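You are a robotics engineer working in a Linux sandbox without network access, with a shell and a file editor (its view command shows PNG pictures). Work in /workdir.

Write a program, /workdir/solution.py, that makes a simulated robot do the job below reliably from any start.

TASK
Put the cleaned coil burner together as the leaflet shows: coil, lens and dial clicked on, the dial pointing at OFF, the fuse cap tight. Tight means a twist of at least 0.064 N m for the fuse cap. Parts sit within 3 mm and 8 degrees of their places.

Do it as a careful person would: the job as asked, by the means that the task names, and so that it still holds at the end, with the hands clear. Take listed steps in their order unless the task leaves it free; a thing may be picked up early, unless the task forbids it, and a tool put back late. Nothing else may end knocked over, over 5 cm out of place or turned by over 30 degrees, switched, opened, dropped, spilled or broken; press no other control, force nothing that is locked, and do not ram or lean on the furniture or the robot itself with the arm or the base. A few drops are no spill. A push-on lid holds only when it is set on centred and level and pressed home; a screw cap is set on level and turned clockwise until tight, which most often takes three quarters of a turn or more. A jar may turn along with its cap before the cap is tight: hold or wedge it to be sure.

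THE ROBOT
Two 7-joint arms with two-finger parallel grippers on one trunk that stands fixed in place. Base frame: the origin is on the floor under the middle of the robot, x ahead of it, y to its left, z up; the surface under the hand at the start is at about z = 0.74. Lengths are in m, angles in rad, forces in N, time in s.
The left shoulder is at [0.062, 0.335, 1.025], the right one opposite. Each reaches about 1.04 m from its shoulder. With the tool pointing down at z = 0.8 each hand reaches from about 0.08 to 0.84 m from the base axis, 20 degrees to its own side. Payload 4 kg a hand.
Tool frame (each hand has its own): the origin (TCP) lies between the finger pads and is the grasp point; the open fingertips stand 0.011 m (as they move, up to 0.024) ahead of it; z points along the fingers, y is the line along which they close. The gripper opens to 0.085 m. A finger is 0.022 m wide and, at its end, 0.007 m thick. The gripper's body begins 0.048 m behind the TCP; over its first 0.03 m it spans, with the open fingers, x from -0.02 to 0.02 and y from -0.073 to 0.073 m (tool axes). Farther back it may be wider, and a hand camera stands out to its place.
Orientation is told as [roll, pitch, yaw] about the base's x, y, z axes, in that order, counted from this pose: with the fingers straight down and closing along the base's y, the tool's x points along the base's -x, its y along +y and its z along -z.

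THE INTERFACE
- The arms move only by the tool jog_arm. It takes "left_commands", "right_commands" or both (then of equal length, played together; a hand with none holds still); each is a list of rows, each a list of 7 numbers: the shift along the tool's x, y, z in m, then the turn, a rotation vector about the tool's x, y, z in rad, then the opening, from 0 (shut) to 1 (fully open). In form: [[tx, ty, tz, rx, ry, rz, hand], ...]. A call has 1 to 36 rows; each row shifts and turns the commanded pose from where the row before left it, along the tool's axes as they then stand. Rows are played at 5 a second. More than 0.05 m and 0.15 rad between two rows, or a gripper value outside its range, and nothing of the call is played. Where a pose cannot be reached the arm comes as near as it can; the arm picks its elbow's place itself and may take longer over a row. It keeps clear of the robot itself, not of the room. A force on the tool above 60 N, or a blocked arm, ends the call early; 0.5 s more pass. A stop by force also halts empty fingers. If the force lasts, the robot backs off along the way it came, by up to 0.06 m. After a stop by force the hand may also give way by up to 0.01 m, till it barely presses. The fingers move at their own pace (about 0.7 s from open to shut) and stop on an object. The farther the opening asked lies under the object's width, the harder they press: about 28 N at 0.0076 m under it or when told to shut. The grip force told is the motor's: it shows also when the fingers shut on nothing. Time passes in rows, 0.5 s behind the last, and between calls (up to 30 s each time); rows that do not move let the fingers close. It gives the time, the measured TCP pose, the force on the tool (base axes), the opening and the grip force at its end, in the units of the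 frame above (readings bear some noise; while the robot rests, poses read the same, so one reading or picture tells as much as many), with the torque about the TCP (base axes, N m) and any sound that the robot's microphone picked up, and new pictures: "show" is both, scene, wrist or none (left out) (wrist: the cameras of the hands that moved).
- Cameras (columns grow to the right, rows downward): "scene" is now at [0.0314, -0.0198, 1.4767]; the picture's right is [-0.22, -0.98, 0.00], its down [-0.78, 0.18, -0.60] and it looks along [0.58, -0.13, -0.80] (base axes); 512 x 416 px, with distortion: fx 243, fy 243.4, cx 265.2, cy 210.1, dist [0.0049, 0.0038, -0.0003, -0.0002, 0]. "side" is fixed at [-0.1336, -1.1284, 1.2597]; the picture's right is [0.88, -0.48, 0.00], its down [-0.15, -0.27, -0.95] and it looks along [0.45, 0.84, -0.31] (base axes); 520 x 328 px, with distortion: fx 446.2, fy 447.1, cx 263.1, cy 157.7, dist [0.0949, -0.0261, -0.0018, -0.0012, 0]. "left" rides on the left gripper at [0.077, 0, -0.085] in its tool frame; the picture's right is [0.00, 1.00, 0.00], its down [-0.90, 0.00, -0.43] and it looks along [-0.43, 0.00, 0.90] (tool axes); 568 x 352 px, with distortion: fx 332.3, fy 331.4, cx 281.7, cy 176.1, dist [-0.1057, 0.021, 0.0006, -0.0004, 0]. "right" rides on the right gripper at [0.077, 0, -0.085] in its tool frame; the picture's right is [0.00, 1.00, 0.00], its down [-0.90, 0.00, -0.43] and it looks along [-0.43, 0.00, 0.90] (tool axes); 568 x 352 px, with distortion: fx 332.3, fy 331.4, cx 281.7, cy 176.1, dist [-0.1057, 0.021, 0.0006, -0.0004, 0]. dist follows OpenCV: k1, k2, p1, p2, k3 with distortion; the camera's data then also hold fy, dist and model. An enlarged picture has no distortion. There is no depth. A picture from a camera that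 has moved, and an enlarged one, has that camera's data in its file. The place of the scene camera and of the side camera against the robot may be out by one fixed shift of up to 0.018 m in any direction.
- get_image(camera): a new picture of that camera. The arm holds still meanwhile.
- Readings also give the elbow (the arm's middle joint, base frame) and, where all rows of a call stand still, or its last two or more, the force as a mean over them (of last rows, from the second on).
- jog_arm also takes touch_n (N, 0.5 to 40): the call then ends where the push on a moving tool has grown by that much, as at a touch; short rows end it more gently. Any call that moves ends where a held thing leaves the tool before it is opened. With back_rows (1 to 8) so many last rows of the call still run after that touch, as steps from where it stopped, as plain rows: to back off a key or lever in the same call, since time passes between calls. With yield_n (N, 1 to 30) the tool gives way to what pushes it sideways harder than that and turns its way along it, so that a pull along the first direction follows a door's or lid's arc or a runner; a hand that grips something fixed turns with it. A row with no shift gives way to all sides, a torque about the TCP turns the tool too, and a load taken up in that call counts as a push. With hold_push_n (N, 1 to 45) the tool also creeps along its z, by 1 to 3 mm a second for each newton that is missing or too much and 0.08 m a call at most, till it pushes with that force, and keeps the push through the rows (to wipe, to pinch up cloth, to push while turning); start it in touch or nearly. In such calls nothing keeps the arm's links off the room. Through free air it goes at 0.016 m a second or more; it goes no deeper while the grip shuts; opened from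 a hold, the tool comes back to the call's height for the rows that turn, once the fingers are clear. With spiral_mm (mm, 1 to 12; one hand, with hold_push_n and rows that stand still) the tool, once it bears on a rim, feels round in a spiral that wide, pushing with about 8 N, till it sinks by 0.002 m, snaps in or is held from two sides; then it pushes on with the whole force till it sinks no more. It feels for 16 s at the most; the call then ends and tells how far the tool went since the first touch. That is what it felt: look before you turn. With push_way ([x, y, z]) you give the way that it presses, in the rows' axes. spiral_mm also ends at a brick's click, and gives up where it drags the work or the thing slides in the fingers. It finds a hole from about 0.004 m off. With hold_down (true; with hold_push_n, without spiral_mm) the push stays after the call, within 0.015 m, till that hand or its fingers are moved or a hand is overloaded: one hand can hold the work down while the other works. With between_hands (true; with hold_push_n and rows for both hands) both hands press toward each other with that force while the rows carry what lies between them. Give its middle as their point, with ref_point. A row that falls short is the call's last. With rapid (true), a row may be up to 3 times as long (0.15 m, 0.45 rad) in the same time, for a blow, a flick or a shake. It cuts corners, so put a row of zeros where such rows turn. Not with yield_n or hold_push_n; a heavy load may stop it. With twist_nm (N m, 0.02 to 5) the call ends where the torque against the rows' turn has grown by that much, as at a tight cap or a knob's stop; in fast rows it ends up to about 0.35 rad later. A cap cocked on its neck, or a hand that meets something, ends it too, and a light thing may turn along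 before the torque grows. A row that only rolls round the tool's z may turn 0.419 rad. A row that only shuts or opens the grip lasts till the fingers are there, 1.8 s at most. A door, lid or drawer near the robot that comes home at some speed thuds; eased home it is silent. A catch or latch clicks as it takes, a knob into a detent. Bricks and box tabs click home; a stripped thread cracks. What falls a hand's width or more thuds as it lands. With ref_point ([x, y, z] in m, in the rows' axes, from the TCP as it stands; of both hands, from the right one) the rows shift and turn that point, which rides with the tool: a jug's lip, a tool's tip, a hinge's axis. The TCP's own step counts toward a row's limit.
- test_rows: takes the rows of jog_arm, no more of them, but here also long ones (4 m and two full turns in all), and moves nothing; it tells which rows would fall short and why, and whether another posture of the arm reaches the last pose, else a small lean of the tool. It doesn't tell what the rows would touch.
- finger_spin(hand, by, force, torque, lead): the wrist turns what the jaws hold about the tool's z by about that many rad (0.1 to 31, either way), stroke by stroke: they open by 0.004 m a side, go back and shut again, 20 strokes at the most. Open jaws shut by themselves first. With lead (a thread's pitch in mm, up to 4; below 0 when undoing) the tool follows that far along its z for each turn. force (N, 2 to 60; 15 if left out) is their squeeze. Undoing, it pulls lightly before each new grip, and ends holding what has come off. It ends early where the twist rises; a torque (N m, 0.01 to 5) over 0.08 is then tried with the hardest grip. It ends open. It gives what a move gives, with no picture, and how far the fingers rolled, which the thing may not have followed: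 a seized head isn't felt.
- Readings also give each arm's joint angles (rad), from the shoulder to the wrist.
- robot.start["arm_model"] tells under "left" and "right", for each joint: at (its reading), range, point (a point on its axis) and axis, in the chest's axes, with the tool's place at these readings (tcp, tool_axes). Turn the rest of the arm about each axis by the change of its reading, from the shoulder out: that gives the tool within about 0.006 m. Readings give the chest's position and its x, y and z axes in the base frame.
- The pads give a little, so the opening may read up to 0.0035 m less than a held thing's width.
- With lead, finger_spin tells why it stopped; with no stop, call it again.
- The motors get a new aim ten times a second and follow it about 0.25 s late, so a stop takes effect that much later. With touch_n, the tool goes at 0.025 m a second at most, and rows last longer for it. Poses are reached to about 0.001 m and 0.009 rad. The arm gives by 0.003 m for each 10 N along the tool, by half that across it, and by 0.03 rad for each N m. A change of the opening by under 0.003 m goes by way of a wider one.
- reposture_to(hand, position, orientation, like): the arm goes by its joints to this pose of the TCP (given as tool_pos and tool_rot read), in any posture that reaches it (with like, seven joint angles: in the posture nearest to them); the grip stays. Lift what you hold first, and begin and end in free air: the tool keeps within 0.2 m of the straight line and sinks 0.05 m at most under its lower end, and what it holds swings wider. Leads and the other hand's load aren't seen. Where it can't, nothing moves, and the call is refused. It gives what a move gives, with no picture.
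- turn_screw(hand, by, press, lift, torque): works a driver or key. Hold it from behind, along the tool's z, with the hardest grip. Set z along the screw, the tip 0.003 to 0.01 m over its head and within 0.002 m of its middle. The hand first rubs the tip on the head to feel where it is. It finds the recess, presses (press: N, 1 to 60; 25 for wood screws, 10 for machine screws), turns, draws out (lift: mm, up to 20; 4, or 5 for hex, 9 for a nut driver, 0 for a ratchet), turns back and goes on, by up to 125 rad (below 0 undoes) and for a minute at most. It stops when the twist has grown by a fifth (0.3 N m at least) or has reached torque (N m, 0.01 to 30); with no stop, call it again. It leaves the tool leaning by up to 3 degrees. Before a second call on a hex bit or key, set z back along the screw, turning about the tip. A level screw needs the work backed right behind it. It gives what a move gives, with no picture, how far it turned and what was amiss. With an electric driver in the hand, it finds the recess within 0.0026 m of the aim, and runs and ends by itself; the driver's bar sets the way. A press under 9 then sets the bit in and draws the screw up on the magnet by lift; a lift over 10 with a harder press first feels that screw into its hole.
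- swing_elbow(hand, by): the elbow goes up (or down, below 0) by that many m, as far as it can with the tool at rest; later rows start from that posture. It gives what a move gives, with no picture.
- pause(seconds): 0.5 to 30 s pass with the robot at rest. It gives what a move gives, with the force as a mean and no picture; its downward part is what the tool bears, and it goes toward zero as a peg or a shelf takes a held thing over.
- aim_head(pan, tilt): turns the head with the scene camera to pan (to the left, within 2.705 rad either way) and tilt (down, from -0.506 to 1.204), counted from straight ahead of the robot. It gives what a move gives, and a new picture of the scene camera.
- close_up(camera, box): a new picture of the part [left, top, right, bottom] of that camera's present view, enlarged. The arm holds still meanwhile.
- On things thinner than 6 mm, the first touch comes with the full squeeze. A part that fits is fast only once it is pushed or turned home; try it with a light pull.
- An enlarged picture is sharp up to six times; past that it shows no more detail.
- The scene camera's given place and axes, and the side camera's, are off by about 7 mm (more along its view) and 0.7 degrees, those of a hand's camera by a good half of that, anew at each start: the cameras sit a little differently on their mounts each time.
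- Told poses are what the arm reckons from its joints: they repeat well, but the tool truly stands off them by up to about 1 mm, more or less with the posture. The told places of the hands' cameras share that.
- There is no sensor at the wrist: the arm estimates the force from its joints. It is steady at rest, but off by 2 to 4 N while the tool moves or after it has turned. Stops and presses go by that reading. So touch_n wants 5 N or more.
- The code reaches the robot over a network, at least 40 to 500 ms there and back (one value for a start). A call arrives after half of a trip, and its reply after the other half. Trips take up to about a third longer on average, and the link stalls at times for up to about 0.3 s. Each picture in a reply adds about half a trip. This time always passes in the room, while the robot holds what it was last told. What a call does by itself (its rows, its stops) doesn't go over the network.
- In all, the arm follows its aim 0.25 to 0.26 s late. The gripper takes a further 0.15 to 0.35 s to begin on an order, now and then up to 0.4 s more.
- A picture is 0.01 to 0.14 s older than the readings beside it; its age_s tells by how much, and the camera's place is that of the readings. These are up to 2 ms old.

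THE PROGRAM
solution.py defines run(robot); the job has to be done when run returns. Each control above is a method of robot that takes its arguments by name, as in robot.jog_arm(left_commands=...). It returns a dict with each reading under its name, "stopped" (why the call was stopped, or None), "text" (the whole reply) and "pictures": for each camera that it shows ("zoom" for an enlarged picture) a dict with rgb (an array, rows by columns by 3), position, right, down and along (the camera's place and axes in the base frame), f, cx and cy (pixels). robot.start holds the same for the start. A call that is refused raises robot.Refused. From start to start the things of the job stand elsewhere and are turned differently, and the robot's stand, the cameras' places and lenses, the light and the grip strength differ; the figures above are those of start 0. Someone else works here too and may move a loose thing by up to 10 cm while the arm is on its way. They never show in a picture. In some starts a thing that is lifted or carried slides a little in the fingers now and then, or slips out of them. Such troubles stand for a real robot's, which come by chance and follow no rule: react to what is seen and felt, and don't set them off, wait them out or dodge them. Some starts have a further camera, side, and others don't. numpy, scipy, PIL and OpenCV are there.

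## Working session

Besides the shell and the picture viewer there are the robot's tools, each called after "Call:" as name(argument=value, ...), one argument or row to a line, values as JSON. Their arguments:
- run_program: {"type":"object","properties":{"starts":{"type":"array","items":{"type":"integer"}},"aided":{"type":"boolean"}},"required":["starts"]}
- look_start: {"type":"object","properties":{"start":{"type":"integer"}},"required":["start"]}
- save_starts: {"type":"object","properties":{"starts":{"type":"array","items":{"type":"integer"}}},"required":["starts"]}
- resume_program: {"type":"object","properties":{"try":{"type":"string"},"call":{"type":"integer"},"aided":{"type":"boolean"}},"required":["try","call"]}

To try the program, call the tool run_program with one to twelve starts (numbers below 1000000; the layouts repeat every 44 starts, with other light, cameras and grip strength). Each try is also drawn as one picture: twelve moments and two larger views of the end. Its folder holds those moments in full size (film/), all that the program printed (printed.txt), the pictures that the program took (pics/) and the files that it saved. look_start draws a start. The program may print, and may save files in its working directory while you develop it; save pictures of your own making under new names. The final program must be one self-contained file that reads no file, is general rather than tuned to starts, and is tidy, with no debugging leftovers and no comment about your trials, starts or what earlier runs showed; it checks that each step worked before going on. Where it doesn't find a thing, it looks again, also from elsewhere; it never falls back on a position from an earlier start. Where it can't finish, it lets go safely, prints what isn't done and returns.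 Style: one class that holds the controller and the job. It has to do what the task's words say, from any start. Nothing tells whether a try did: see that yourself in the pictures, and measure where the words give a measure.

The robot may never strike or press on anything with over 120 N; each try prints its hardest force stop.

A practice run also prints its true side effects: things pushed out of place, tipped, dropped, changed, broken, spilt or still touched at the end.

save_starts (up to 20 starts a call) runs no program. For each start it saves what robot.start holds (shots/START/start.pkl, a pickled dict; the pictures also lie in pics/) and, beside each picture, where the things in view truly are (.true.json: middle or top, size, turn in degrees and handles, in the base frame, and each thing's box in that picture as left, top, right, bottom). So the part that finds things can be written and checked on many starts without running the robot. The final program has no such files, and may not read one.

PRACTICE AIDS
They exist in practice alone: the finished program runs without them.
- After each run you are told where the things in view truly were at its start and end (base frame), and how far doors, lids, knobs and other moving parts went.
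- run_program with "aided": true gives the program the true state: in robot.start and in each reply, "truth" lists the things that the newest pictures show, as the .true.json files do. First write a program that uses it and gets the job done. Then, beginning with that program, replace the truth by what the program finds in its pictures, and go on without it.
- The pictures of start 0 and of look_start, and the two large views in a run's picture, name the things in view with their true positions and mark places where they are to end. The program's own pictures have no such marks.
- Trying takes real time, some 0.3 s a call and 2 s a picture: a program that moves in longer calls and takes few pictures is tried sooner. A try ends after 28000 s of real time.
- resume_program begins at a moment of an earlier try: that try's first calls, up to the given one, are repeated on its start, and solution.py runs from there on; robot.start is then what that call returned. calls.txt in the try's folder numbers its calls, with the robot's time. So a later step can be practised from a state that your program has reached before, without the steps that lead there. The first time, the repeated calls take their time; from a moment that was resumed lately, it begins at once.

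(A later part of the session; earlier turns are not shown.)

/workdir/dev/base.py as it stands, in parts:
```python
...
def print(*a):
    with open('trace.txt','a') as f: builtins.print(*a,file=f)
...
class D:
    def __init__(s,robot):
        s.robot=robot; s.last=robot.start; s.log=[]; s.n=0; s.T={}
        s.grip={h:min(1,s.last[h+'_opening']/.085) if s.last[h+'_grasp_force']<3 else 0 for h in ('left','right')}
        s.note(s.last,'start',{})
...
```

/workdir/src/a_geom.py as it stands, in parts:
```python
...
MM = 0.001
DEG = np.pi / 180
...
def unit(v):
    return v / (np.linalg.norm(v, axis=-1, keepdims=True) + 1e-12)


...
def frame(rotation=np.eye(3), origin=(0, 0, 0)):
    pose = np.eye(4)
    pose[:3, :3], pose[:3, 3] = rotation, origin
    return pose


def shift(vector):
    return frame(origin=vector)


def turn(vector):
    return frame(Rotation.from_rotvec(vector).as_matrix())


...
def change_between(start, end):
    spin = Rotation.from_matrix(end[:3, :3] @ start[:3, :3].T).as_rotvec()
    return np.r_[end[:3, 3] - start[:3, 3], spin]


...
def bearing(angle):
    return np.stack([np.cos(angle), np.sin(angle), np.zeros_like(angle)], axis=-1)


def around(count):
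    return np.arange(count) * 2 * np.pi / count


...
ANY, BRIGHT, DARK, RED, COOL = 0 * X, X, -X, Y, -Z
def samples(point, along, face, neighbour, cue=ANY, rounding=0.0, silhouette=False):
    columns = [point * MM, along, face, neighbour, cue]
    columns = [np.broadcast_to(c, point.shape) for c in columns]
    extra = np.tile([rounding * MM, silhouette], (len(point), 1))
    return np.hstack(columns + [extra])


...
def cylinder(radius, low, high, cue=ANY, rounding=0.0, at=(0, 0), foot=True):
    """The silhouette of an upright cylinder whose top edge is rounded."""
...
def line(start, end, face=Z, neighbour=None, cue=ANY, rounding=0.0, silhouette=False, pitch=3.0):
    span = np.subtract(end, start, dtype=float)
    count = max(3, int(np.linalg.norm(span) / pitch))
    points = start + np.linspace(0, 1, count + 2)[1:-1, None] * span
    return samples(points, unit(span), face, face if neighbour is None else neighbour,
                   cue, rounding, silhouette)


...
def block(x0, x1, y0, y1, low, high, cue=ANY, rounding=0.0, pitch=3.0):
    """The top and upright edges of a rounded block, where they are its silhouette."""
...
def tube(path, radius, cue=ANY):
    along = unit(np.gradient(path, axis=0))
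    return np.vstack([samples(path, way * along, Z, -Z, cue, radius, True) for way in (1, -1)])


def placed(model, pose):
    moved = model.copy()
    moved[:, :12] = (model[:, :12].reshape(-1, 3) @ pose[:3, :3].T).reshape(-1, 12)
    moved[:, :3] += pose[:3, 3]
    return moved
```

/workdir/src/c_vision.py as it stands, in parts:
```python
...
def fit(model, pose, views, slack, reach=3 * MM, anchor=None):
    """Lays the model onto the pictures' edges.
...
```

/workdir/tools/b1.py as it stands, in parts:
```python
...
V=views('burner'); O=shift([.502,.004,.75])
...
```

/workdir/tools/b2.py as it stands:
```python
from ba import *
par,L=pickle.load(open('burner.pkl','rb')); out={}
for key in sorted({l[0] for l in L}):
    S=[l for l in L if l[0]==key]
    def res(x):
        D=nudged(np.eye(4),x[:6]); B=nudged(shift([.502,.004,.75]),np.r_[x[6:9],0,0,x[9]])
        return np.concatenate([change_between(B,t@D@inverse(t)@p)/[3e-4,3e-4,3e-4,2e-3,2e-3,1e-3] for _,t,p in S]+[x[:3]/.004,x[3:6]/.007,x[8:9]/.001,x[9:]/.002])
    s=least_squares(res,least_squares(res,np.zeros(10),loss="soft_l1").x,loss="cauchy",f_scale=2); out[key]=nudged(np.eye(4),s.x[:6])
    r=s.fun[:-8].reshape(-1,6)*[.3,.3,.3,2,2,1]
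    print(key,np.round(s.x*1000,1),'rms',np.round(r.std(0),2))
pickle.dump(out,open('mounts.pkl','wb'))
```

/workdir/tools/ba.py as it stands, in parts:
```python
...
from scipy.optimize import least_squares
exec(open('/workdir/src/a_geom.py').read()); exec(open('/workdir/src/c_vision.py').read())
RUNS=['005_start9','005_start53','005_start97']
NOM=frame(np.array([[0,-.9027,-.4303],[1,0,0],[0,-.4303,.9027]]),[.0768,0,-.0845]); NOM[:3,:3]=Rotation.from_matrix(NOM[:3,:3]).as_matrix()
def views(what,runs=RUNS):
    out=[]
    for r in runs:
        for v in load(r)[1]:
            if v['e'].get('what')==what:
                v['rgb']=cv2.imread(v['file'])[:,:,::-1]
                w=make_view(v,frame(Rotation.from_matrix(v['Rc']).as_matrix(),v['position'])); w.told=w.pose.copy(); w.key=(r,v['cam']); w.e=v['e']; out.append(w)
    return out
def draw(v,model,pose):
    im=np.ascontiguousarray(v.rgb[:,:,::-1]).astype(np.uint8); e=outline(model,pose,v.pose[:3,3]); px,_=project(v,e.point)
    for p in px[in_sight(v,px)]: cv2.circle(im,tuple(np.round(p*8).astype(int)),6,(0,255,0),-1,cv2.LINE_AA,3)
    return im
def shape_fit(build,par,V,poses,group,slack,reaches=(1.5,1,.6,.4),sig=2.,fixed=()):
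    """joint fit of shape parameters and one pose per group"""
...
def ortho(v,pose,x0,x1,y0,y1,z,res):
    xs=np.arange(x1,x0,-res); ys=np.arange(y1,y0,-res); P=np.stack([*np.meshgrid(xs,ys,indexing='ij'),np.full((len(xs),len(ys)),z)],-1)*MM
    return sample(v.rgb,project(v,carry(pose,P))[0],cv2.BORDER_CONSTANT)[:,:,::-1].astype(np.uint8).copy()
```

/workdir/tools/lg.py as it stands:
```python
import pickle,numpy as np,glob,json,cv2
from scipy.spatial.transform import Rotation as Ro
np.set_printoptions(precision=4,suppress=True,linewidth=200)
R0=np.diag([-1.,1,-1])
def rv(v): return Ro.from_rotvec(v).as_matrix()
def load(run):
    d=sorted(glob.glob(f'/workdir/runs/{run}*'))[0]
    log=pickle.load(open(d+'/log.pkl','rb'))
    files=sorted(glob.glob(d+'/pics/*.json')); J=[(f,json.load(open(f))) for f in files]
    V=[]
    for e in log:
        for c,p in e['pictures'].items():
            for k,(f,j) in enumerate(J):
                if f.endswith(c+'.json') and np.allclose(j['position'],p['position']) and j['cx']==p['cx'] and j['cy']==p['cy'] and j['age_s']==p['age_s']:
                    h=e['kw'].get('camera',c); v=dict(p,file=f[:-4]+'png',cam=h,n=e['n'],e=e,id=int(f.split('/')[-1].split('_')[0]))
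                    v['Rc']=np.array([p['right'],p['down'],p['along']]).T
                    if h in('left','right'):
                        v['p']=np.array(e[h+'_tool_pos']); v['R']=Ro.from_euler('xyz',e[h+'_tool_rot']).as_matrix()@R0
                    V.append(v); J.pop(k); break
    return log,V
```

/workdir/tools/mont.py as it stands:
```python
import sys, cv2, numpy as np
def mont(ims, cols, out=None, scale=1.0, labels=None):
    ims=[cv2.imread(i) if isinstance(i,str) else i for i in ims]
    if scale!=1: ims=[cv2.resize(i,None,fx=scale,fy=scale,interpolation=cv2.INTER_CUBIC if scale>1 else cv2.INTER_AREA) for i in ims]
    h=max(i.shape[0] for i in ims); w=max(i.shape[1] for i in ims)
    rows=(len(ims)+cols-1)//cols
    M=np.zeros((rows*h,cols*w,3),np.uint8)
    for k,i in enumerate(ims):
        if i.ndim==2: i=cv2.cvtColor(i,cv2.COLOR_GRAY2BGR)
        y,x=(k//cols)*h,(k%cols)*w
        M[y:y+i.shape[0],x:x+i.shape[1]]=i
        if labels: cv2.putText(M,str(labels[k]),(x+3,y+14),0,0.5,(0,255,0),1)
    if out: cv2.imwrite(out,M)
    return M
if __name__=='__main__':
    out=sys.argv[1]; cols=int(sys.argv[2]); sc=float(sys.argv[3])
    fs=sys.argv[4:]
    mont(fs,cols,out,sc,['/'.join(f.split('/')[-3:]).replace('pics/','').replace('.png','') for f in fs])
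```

View /workdir/v/a.png

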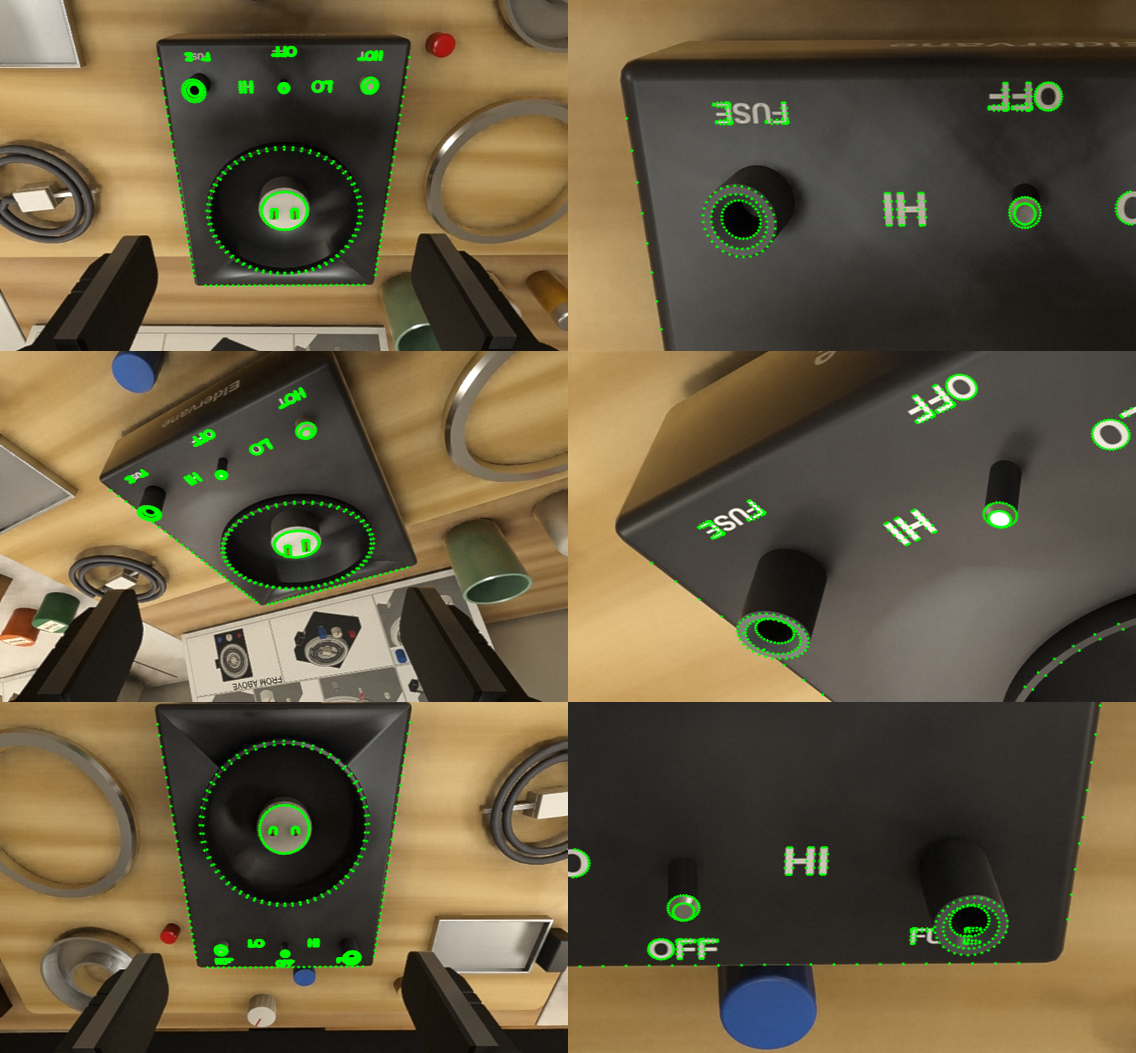

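```bash
cd /workdir/tools; export OMP_NUM_THREADS=1; cat > b4.py <<'EOF'
from b1 import *
par,L=pickle.load(open('burner.pkl','rb'))
k=54/55; off=np.array([1.545,0,68-68*k])
for n in par:
    par[n]*=k
    if n in('xf','xb','px','wx') or (n[0]=='s' and n[1].isdigit() and n[-1] in 'ab') or (n[0]=='o' and n[-1]=='x'): par[n]+=off[0]
    if n=='top' or 'z' in n: par[n]+=off[2]
par.update(pr2=16.5,pz2=49.6)
group=[];G=[]
for v in V:
    if not G or np.linalg.norm(G[-1][0].told[:3,3]-v.told[:3,3])>.005: G.append([])
    G[-1].append(v); group.append(len(G)-1)
poses=[frame(p[:3,:3],t[:3,3]+k*(p[:3,3]-t[:3,3]))@shift(-off*MM) for _,t,p in L]
par,poses=shape_fit(build,par,V,poses,group,[.005]*3+[.02]*3,(.5,.35),fixed=('px','py','hz'))
pickle.dump((par,[(g[0].key,g[0].told,p) for g,p in zip(G,poses)]),open('burner.pkl','wb'))
# slot
i=28; v=V[i]; wall=poses[group[i]]@shift([0,-.08,0])@frame(np.array([[0,-1,0],[0,0,-1],[1,0,0.]]))
im=ortho(v,wall,0,30,-75,25,0,.1); cv2.imwrite('../v/a.png',np.clip(im.astype(float)*6,0,255).astype(np.uint8))
EOF
python3 b4.py; sed -i 's|,x\[8:9\]/.001,|,x[8:9]/.002,|' b2.py; python3 b2.py
```

```text
inl 0.74 top=50.25, xf=-103.99, xb=104.03, w=79.97, rd=4.88, wx=24.03, pr=17.93, pz=48.20, pr2=17.93, pz2=48.15, lr=5.05, lz=56.95, lr2=3.00, lz2=59.01, sr=3.01, sz=61.88, sr2=2.02, sz2=63.03, hr=6.76, hr2=5.23, hr3=3.68, hz3=66.44, piny=8.00, pinr=2.15, pinz=58.18(±2.0), wr=58.83, wz=55.88, wr2=56.86, s0a=-78.23, s0b=-71.58, s0c=-21.94, s0d=-20.37, s1a=-78.23, s1b=-71.57, s1c=-26.15, s1d=-24.59, s2a=-78.23, s2b=-71.58, s2c=-28.77, s2d=-27.23, s3a=-78.25, s3b=-71.74, s3c=29.29, s3d=30.84, s4a=-78.25, s4b=-77.07, s4c=25.93, s4d=30.84, s5a=-99.57, s5b=-94.40, s5c=0.20, s5d=1.39, s6a=-99.57, s6b=-94.40, s6c=-4.30, s6d=-3.08, s7a=-95.39, s7b=-94.39, s7c=-2.37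, s7d=1.43, s8a=-95.39, s8b=-94.39, s8c=-6.97, s8d=-3.14, s9a=-96.57, s9b=-91.74, s9c=59.95, s9d=61.15, s10a=-96.57, s10b=-91.74, s10c=56.97, s10d=58.09, s11a=-92.73, s11b=-91.73, s11c=46.97, s11d=51.14, s12a=-96.05, s12b=-92.07, s12c=-47.75, s12d=-46.75, s13a=-92.79, s13b=-92.05, s13c=-51.05, s13d=-46.76, s14a=-96.07, s14b=-92.08, s14c=-58.74, s14d=-57.85, s15a=-92.76, s15b=-92.04, s15c=-60.90, s15d=-57.84, s16a=-96.11, s16b=-95.35, s16c=-61.03, s16d=-57.85, o0x=-74.98, o0y=22.12, o0r=3.42, o1x=-96.98, o1y=4.68, o1r=2.63, o2x=-94.15, o2y=53.84, o2r=2.45
('005_start53', 'left') [ -0.4   3.2 -10.7   2.1  -9.1  -7.9  -1.1  -0.5  -0.4  -0.6] rms [0.1  0.11 0.11 0.13 0.36 0.58]
('005_start53', 'right') [-4.6 -3.3 -6.1  0.3  0.6 -8.1 -1.8  1.3 -0.2  1.9] rms [0.18 0.07 0.16 0.4  0.36 0.27]
('005_start9', 'left') [ 3.   1.5  0.1 -3.6  5.5  1.6 -0.2 -0.6  0.4 -0.5] rms [0.07 0.05 0.16 0.22 0.46 0.3 ]
('005_start9', 'right') [ 0.1 -4.1 11.  -2.7 -2.9  7.8 -1.3  0.  -0.2  0.9] rms [0.08 0.09 0.17 0.38 0.46 0.32]
('005_start97', 'left') [ 0.3  0.8  3.5 -1.1 -5.3 -2.6  0.1  0.7 -0.2 -0.6] rms [0.25 0.24 0.1  0.96 0.12 0.06]
('005_start97', 'right') [ 2.1 -2.9  3.8 -4.8  2.4  1.  -2.2 -0.1  0.4  0.6] rms [0.1  0.09 0.2  0.48 0.86 0.39]
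```

View /workdir/v/a.png

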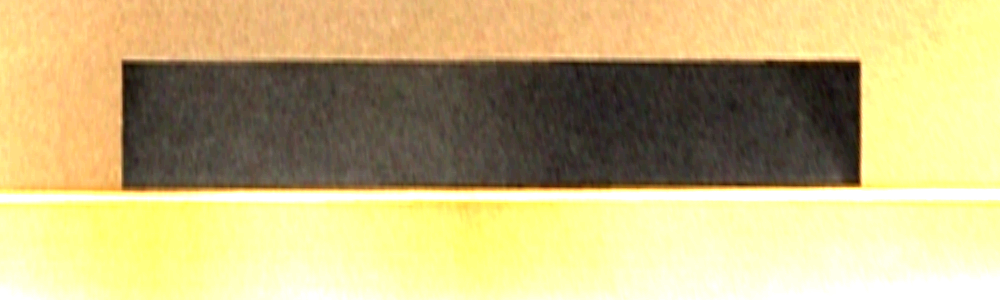

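```bash
cd /workdir/tools; export OMP_NUM_THREADS=1; cat >> ba.py <<'EOF'
def circ(r,c,cue=ANY,hole=False,n=64):
    out=bearing(around(n)); return samples(np.add(c,r*out),np.cross(Z,out)*(-1 if hole else 1),Z,Z,cue)
def ln(a,b,n,**k): return line(a,b,pitch=np.linalg.norm(np.subtract(a,b))/(n+.5),**k)
EOF
cat > f1.py <<'EOF'
from ba import *
Mo=pickle.load(open('mounts.pkl','rb'))
V=views('fingers'); keys=sorted(Mo); group=[keys.index(v.key) for v in V]
for v in V:
    o=v.e[v.key[1]+'_opening']; v.kind=0 if o>.07 else 1 if o>.03 else 2; v.pose=NOM@Mo[v.key]; v.o=o
print([v.o for v in V])
par=dict(w0=42.6,w1=21.6,w2=6.5,t0=11,t1=21.5,t2=24,hx=11,th=7.5,rd=2,L=37.5,sx=7.5,sz=6,sy=13.5,pad=1.3,k0=0,k1=0,k2=0)
def build(p,v):
    w=vars(p)[f'w{v.kind}']; t=vars(p)[f't{v.kind}']; k=vars(p)[f'k{v.kind}']; E=[]; F=unit(X-Z)
    for s in (1,-1):
        e=[]
        def l(a,b,n,cue=ANY):
            a=np.multiply(a,[1,s,1]); b=np.multiply(b,[1,s,1])
            e.append(ln(*((a,b) if s>0 else (b,a)),n,face=F,cue=cue))
        l((p.hx,p.th,-p.rd/2),(p.hx,0,-p.rd/2),10,DARK)
        l((p.hx-3,0,0),(3-p.hx,0,0),12,DARK); l((-p.hx,0,-3),(-p.hx,0,-35),20,DARK)
        l((p.hx,p.th,-36),(p.hx,p.th,-3),20); l((p.hx,p.pad,-36),(p.hx,p.pad,-3),20); l((p.hx,2,-p.L),(p.hx,7,-p.L),10)
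        l((p.sx,10.5,-p.sz),(p.sx,8.3,-p.sz),5,DARK); l((p.sx,p.sy,-30),(p.sx,p.sy,-20),10,DARK)
        E.append(placed(np.vstack(e),shift([0,s*w*MM,t*MM])@turn(X*s*k*.01)))
    return np.vstack(E)
P=SimpleNamespace(**par)
I=[draw(V[k],build(P,V[k]),np.eye(4)) for k in (0,2)]
par,poses=shape_fit(build,par,V,[np.eye(4)]*6,group,[.0003,.0003,.001,.001,.001,.001],(2,1,.5,.3,.2),fixed=('hx',))
for k,p in zip(keys,poses): print(k,np.round(change_between(np.eye(4),p)*1000,2))
pickle.dump(par,open('fingers.pkl','wb'))
P=SimpleNamespace(**par)
_,poses=shape_fit(build,par,V,poses,group,[.01]*6,(.4,.25),fixed=list(par))
for k,p in zip(keys,poses): print(k,np.round(change_between(np.eye(4),p)*1000,2))
mont([draw(V[k],build(P,V[k]),poses[group[k]]) for k in (0,2,7,14)],2,'../v/a.png')
EOF
python3 f1.py
```

```text
[0.0852, 0.0852, 0.0428, 0.0127, 0.0852, 0.0852, 0.0424, 0.0123, 0.0853, 0.0853, 0.042, 0.0132, 0.0853, 0.0853, 0.0433, 0.0124, 0.0851, 0.0851, 0.0419, 0.0131, 0.0851, 0.0851, 0.0425, 0.0124]
inl 0.59 w0=42.69, w1=21.24, w2=6.59, t0=10.85(±0.4), t1=22.12(±0.4), t2=24.27(±0.4), th=6.56, rd=7.09, L=37.52, sx=6.94, sz=6.44, sy=13.51, pad=1.50, k0=0.05, k1=-0.05, k2=0.05
('005_start53', 'left') [ 0.43 -0.33 -0.59 -0.35 -0.07  0.81]
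('005_start53', 'right') [-0.18 -0.16  0.33  0.   -0.52  0.32]
('005_start9', 'left') [-0.12 -0.16 -0.41 -0.79 -0.14  0.77]
('005_start9', 'right') [-0.05 -0.23  0.85 -0.16  0.04  0.15]
('005_start97', 'left') [ 0.04  0.19 -0.05 -0.86  0.05  1.47]
('005_start97', 'right') [-0.33 -0.    0.06 -0.31  0.37  0.61]
inl 0.61 
('005_start53', 'left') [ 0.44 -0.3  -0.62  1.06 -0.36  2.63]
('005_start53', 'right') [-0.19 -0.15  0.31  0.6  -1.66  1.18]
('005_start9', 'left') [-0.13 -0.04 -0.41  3.01 -0.7   5.37]
('005_start9', 'right') [-0.05 -0.23  0.85 -0.19  0.25  0.21]
('005_start97', 'left') [ 0.04  0.21 -0.05 -0.29  0.08  2.48]
('005_start97', 'right') [-0.33  0.    0.08 -0.24  1.11  1.16]
```

View /workdir/v/a.png

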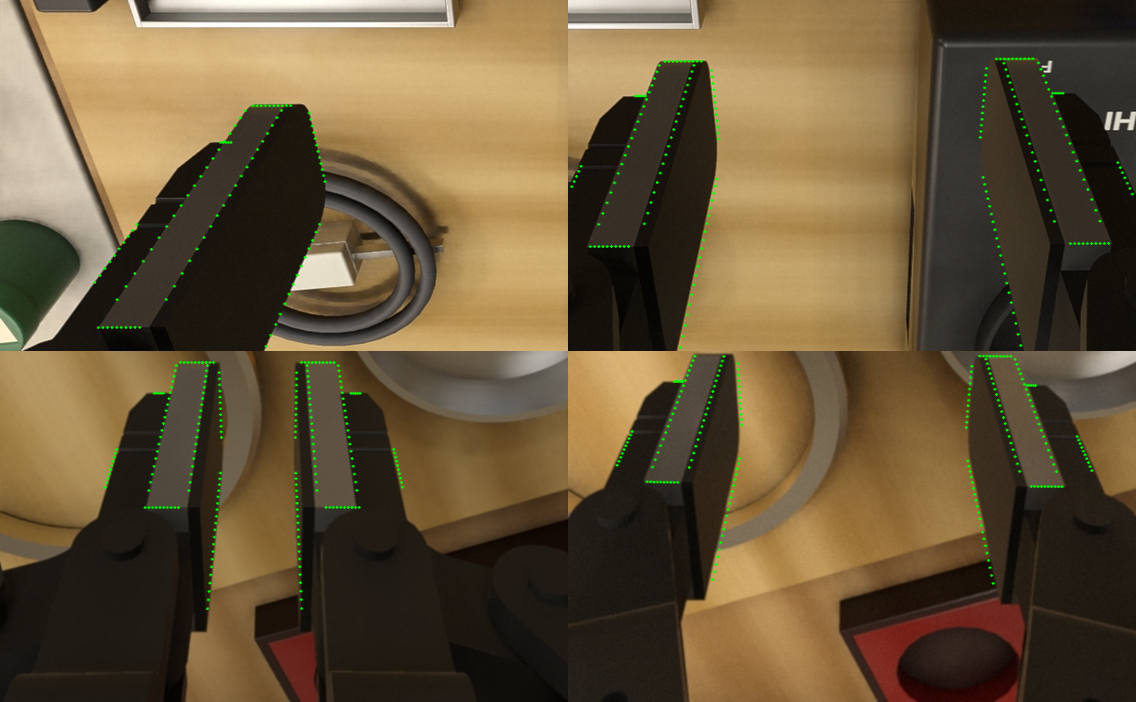

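```bash
cd /workdir/tools; export OMP_NUM_THREADS=1; cat >> ba.py <<'EOF'
def pviews(n):
    Mo=pickle.load(open('/workdir/tools/mounts.pkl','rb')); V=views(n)
    for v in V: v.pose=v.told@Mo[v.key]
    return V,[RUNS.index(v.key[0]) for v in V]
EOF
cat > p1.py <<'EOF'
from ba import *
V,_=pviews('heating coil'); a=ortho(V[0],shift([.533,-.218,.75])@turn(Z*7*DEG),-60,60,-60,60,14,.25)
V,_=pviews('crumb tray'); b=ortho(V[0],shift([.386,-.216,.75]),-60,60,-80,80,9,.25)
c=V[2].rgb[:,:,::-1].astype(np.uint8)
V,_=pviews('heating coil'); d=V[2].rgb[:,:,::-1].astype(np.uint8)
mont([a,b,d,c],2,'../v/a.png')
EOF
python3 p1.py
```

```text
(no output)
```

View /workdir/v/a.png

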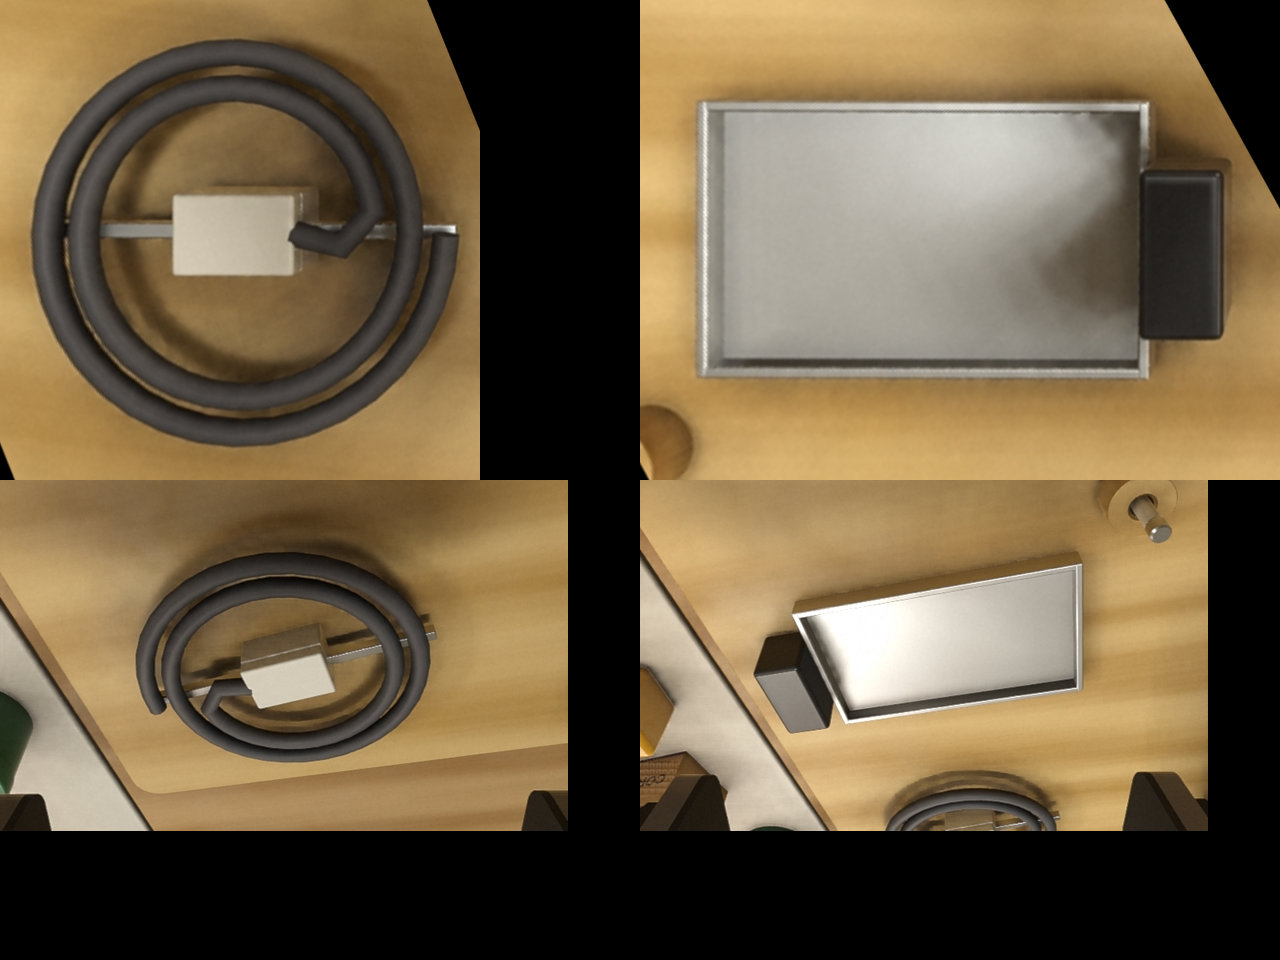

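```bash
cd /workdir/tools; export OMP_NUM_THREADS=1; cat > p2.py <<'EOF'
from ba import *
def rect(x0,x1,y0,y1,z,cue=ANY,n=14):
    c=[(x0,y0,z),(x1,y0,z),(x1,y1,z),(x0,y1,z)]; return np.vstack([ln(c[i-1],c[i],n,cue=cue) for i in range(4)])
def coil(p,v):
    a=np.linspace(.06,1.98,110); path=bearing(a*2*np.pi-np.pi/2)*(p.r0+p.dr*a)[:,None]+[p.cx,p.cy,p.tz]
    return np.vstack([tube(path,p.tr,DARK),rect(-p.bx,p.bx,-p.by,p.by,p.bz,BRIGHT)])
def tray(p,v):
    return np.vstack([rect(-p.w,p.w,p.y0,p.y1,p.h,n=30),rect(-p.wi,p.wi,p.yi0,p.yi1,p.h,n=30),block(-p.hx,p.hx,-p.hy,p.hy,0,p.hz,DARK,p.rd,pitch=2.13)])
def cyl(cue): return lambda p,v:cylinder(p.r,0,p.h,cue,p.rd)
def dial(p,v): return np.vstack([cylinder(p.r,0,p.h,ANY,p.rd),rect(p.m0,p.m1,-p.mw,p.mw,p.mz,RED,8),circ(p.r2,(0,0,p.h2),BRIGHT)])
def fuse(p,v): return np.vstack([cylinder(p.r,p.cz,p.h,ANY,p.rd),cylinder(p.rb,p.sh,p.cz,ANY)[96:],circ(p.rt,(0,0,p.ht),n=24),circ(p.sr,(0,0,p.sh)),circ(p.si,(0,0,p.sh))])
def bowl(p,v): return np.vstack([circ(p.r1,(0,0,p.h)),circ(p.r2,(0,0,p.h)),circ(p.r3,(0,0,p.h2)),circ(p.r4,(0,0,p.h2))])
def ring(p,v): return np.vstack([circ(p.r1,(0,0,p.h)),circ(p.r2,(0,0,p.h)),circ(p.r3,(0,0,p.h2))])
J=[('heating coil',coil,dict(r0=33.5,dr=9,cx=0,cy=0,tz=14,tr=3.5,bx=10,by=15,bz=19),(.534,-.217,7),('bz',)),
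('crumb tray',tray,dict(w=34.7,y0=10,y1=123,h=9,wi=32.5,yi0=12.3,yi1=120.7,hx=20,hy=10.2,hz=24,rd=2),(.386,-.2725,0),('hz',)),
('fuse cap',cyl(COOL),dict(r=11.4,h=27,rd=1),(.364,-.016,0),()),('lamp lens',cyl(RED),dict(r=8.3,h=15,rd=1.5),(.406,.12,0),()),
('heat dial',dial,dict(r=16,h=20,rd=1.2,m0=-14.5,m1=-1.5,mw=1.1,mz=20.2,r2=15.5,h2=19.6),(.300,.031,-27),()),
('fuse',fuse,dict(r=3.15,cz=26,h=32,rd=1,rb=2.9,sh=14,rt=2.4,sr=11,si=4.7,ht=32),(.330,-.131,0),()),
('drip bowl',bowl,dict(r1=55.5,r2=52.3,r3=24.5,r4=21,h=19,h2=19),(.356,.204,0),('h',)),('trim ring',ring,dict(r1=69,r2=60,r3=73,h=11,h2=6),(.521,.204,0),('h',))]
I=[]
for n,b,par,(x,y,a),fx in J:
    V,g=pviews(n); M=b(SimpleNamespace(**par),0); sl=[.003,.003,.001,.002,.002,.03]
    poses=[fit(M,shift([x,y,.75])@turn(Z*a*DEG),[v for v,k in zip(V,g) if k==i],sl)[0] for i in range(3)]
    print(n,end=' '); par,poses=shape_fit(b,par,V,poses,g,sl,fixed=fx); M=b(SimpleNamespace(**par),0)
    print('   ',[np.round(p[:3,3]*1000,1).tolist() for p in poses])
    F=[fit(M,poses[k],[v],[.005]*3+[.001,.001,.1],1.5*MM) for v,k in zip(V,g)]
    print('    single-view dz',[round((f[0][2,3]-poses[k][2,3])*1000,1).item() for f,k in zip(F,g)],[round(f[1],2) for f in F])
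    I.append(draw(V[4],M,poses[1])[:,90:480])
mont(I,4,'../v/a.png')
EOF
python3 p2.py
```

```text
heating coil inl 0.68 r0=33.84, dr=9.02, cx=0.05, cy=0.06, tz=16.37, tr=3.33, bx=9.81, by=14.79
    [[534.6, -217.1, 747.8], [534.2, -215.9, 748.1], [534.1, -216.8, 748.8]]
    single-view dz [0.2, 0.2, 0.0, 0.3, -0.0, -0.2, -0.2, 0.1, -0.2] [0.91, 0.95, 0.83, 0.78, 0.85, 0.79, 0.87, 0.92, 0.81]
crumb tray inl 0.69 w=34.63, y0=10.22, y1=123.43, h=8.55(±0.2), wi=32.55, yi0=12.55, yi1=121.64, hx=19.67, hy=9.62, rd=0.99(±0.6)
    [[385.7, -273.2, 749.3], [385.2, -271.8, 749.5], [385.3, -273.1, 750.3]]
    single-view dz [-0.3, 0.4, -0.3, -0.0, -0.1, -0.7, -0.6, 0.1, 0.0] [0.9, 0.99, 0.82, 0.77, 0.96, 0.86, 0.86, 0.99, 0.89]
fuse cap inl 0.75 r=11.61, h=26.92(±0.3), rd=2.35(±0.5)
    [[363.7, -15.9, 750.2], [363.3, -14.9, 750.6], [362.9, -16.5, 751.4]]
    single-view dz [0.1, 0.1, 0.5, -0.0, -0.4, 0.5, -0.4, -0.0, 1.6] [0.92, 0.96, 0.87, 0.92, 0.94, 0.87, 0.95, 0.96, 0.97]
lamp lens inl 0.66 r=8.43, h=14.43(±0.3), rd=1.88(±0.5)
    [[405.8, 120.1, 750.1], [405.2, 121.1, 750.1], [404.6, 119.7, 751.2]]
    single-view dz [-0.5, 0.2, -0.1, -0.4, -0.4, -0.2, -0.5, -0.1, -0.1] [1.0, 0.98, 1.0, 1.0, 0.98, 0.98, 1.0, 0.98, 1.0]
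heat dial inl 0.66 r=16.02, h=19.29(±0.3), rd=0.90(±0.5), m0=-15.47, m1=-1.95, mw=1.22, mz=19.74, r2=15.94, h2=18.80
    [[299.9, 31.1, 750.2], [299.4, 31.9, 750.4], [298.9, 30.4, 751.1]]
    single-view dz [0.1, -0.4, -0.1, 0.2, -0.8, -0.0, -0.4, -0.2, -0.2] [0.92, 0.91, 0.97, 0.89, 0.92, 0.96, 0.92, 0.95, 1.0]
fuse inl 0.64 r=3.18, cz=26.61(±0.5), h=31.56(±0.6), rd=0.34(±0.5), rb=2.90, sh=13.92(±0.5), rt=2.59, sr=11.04, si=4.73, ht=31.98(±0.5)
    [[329.8, -130.9, 749.6], [329.4, -129.9, 750.1], [329.2, -131.4, 750.9]]
    single-view dz [0.7, 0.4, 0.3, 0.5, -0.2, -0.5, -0.2, 0.1, 0.4] [0.86, 0.87, 0.87, 0.85, 0.86, 0.82, 0.91, 0.85, 0.87]
drip bowl inl 0.73 r1=55.57, r2=52.41, r3=25.03, r4=21.03, h2=20.16
    [[355.8, 203.3, 749.5], [355.0, 203.7, 748.2], [355.5, 204.4, 749.4]]
    single-view dz [-0.2, 0.0, 0.1, 0.4, 0.4, 0.0, -0.5, -0.2, -0.2] [0.92, 0.93, 0.96, 0.93, 0.92, 0.95, 0.93, 0.94, 0.97]
trim ring inl 0.69 r1=70.13, r2=60.87, r3=72.98, h2=7.58
    [[520.9, 203.3, 750.3], [520.2, 203.1, 749.3], [520.7, 204.4, 749.9]]
    single-view dz [-0.0, 0.1, 0.2, -0.1, 0.2, 0.0, -0.3, -0.1, 0.1] [0.92, 0.93, 0.88, 0.92, 0.92, 0.91, 0.95, 0.94, 0.9]
```

View /workdir/v/a.png

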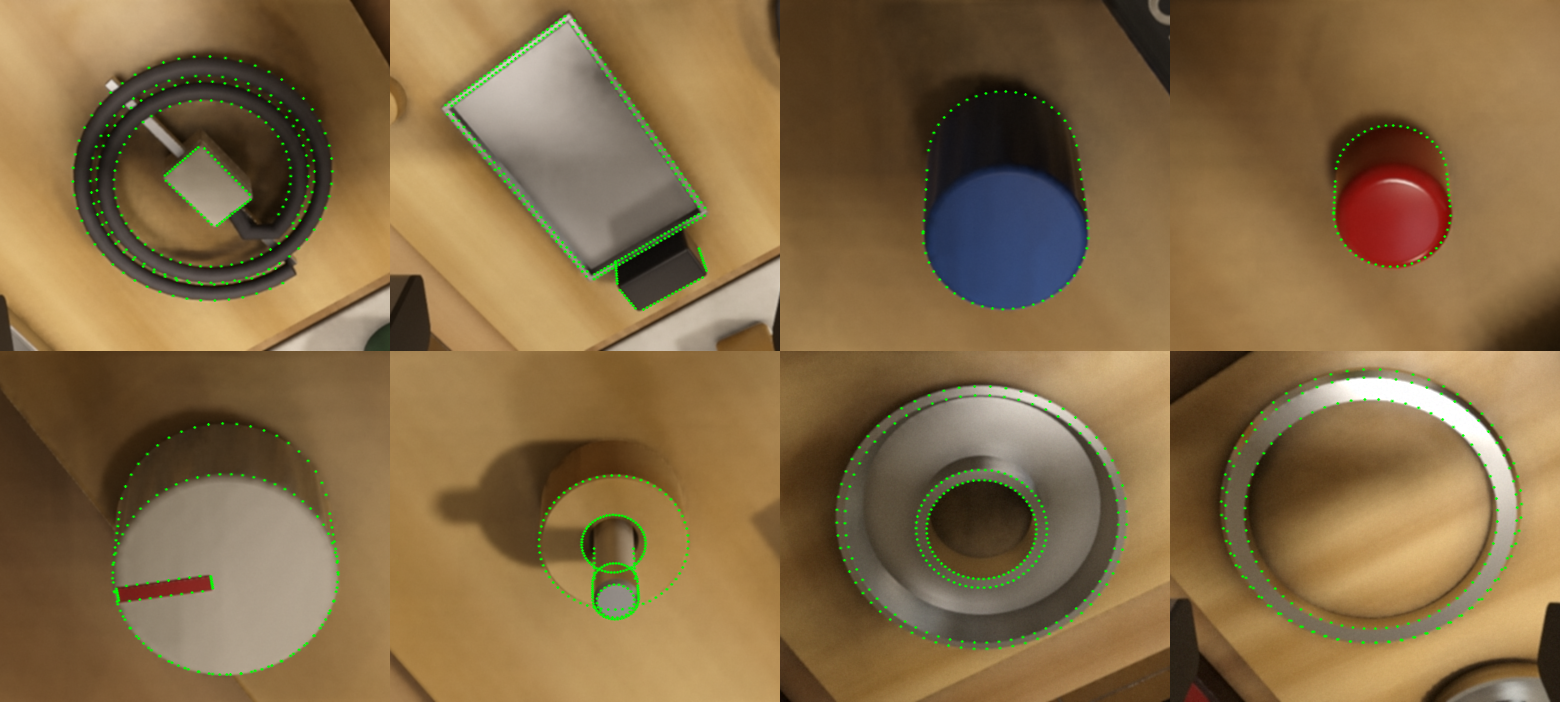

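```bash
cd /workdir; cp src/c_vision.py tools/c_vision_old.py; sed -i 's|/workdir/src/c_vision.py|/workdir/tools/c_vision_old.py|' tools/ba.py
cd tools; export OMP_NUM_THREADS=1; cat > f2.py <<'EOF'
from ba import *
Mo=pickle.load(open('mounts.pkl','rb'))
V=views('fingers'); keys=sorted(Mo); group=[keys.index(v.key) for v in V]
for v in V:
    v.kind=v.e[v.key[1]+'_opening']*500; v.pose=NOM@Mo[v.key]
par=dict(dw=0.1,a=5.5,c=-32.6,hx=11,th=6.56,rd=3.5,L=37.5,sx=7,sz=6.4,sy=13.5,pad=1.5,far=11,e1=0,e2=0)
def build(p,v):
    w=v.kind+p.dw; t=p.c+np.sqrt(57**2-(v.kind-p.a)**2); E=[]; F=unit(X-Z)
    for s in (1,-1):
        e=[]
        def l(a,b,n,cue=ANY):
            a=np.multiply(a,[1,s,1]); b=np.multiply(b,[1,s,1])
            e.append(ln(*((a,b) if s>0 else (b,a)),n,face=F,cue=cue))
        l((p.hx,p.th,-p.rd),(p.hx,0.5,-p.rd),10,DARK)
        l((p.hx-5,p.e1,0),(5-p.hx,p.e1,0),12,DARK); l((-p.far,p.e2,-6),(-p.far,p.e2,-35),20,DARK)
        l((p.hx,p.th,-36),(p.hx,p.th,-6),20); l((p.hx,p.pad,-36),(p.hx,p.pad,-6),20); l((p.hx,2,-p.L),(p.hx,6.5,-p.L),10)
        l((p.sx,10.5,-p.sz),(p.sx,8.3,-p.sz),5,DARK); l((p.sx,p.sy,-30),(p.sx,p.sy,-20),10,DARK)
        E.append(placed(np.vstack(e),shift([0,s*w*MM,t*MM])))
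    return np.vstack(E)
for flip in (1,-1):
    b=lambda p,v:build(p,v)*np.r_[1,1,1,[flip]*3,[1]*11]
    q,poses=shape_fit(b,par,V,[np.eye(4)]*6,group,[.0003,.0003,.001,.001,.001,.001],(1,.5,.3,.2),fixed=('hx','far'))
    _,poses=shape_fit(b,q,V,poses,group,[.01]*6,(.4,.25),fixed=list(par))
    for k,p in zip(keys,poses): print(k,np.round(change_between(np.eye(4),p)*1000,2))
EOF
python3 f2.py
```

```text
inl 0.68 dw=0.08(±0.8), a=5.87, c=-32.69(±0.4), th=6.57(±0.8), rd=3.65, L=37.56, sx=7.01, sz=6.61, sy=13.46(±0.8), pad=1.50(±0.8), e1=0.00(±0.8), e2=0.01(±0.8)
inl 0.71 
('005_start53', 'left') [ 0.35 -0.3  -0.48  1.41 -0.86  3.14]
('005_start53', 'right') [-0.2  -0.17  0.35  1.01 -0.68  0.84]
('005_start9', 'left') [-0.08 -0.1  -0.46  1.1   0.07  3.2 ]
('005_start9', 'right') [ 0.02 -0.19  0.8   1.4   1.27  2.59]
('005_start97', 'left') [ 0.05  0.2  -0.11 -0.78 -1.66  2.17]
('005_start97', 'right') [-0.18 -0.   -0.13 -0.4   1.02  0.94]
inl 0.42 dw=0.06(±0.8), a=5.87, c=-32.68(±0.5), th=6.60(±0.8), rd=3.22(±0.2), L=37.55(±0.2), sx=7.05(±0.2), sz=7.52(±0.4), sy=14.03(±0.8), pad=1.53(±0.8), e1=-0.59(±0.8), e2=-0.04(±0.8)
inl 0.44 
('005_start53', 'left') [ 0.32 -0.31 -0.48  0.15 -1.2   1.76]
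('005_start53', 'right') [-0.19 -0.15  0.36 -1.01  1.53 -0.52]
('005_start9', 'left') [-0.13 -0.1  -0.46  1.16 -0.81  3.4 ]
('005_start9', 'right') [ 0.05 -0.23  0.82 -0.47  3.56 -0.06]
('005_start97', 'left') [ 0.02  0.2  -0.11 -0.94 -1.99  1.82]
('005_start97', 'right') [-0.16  0.01 -0.1  -0.86  3.39  0.45]
```

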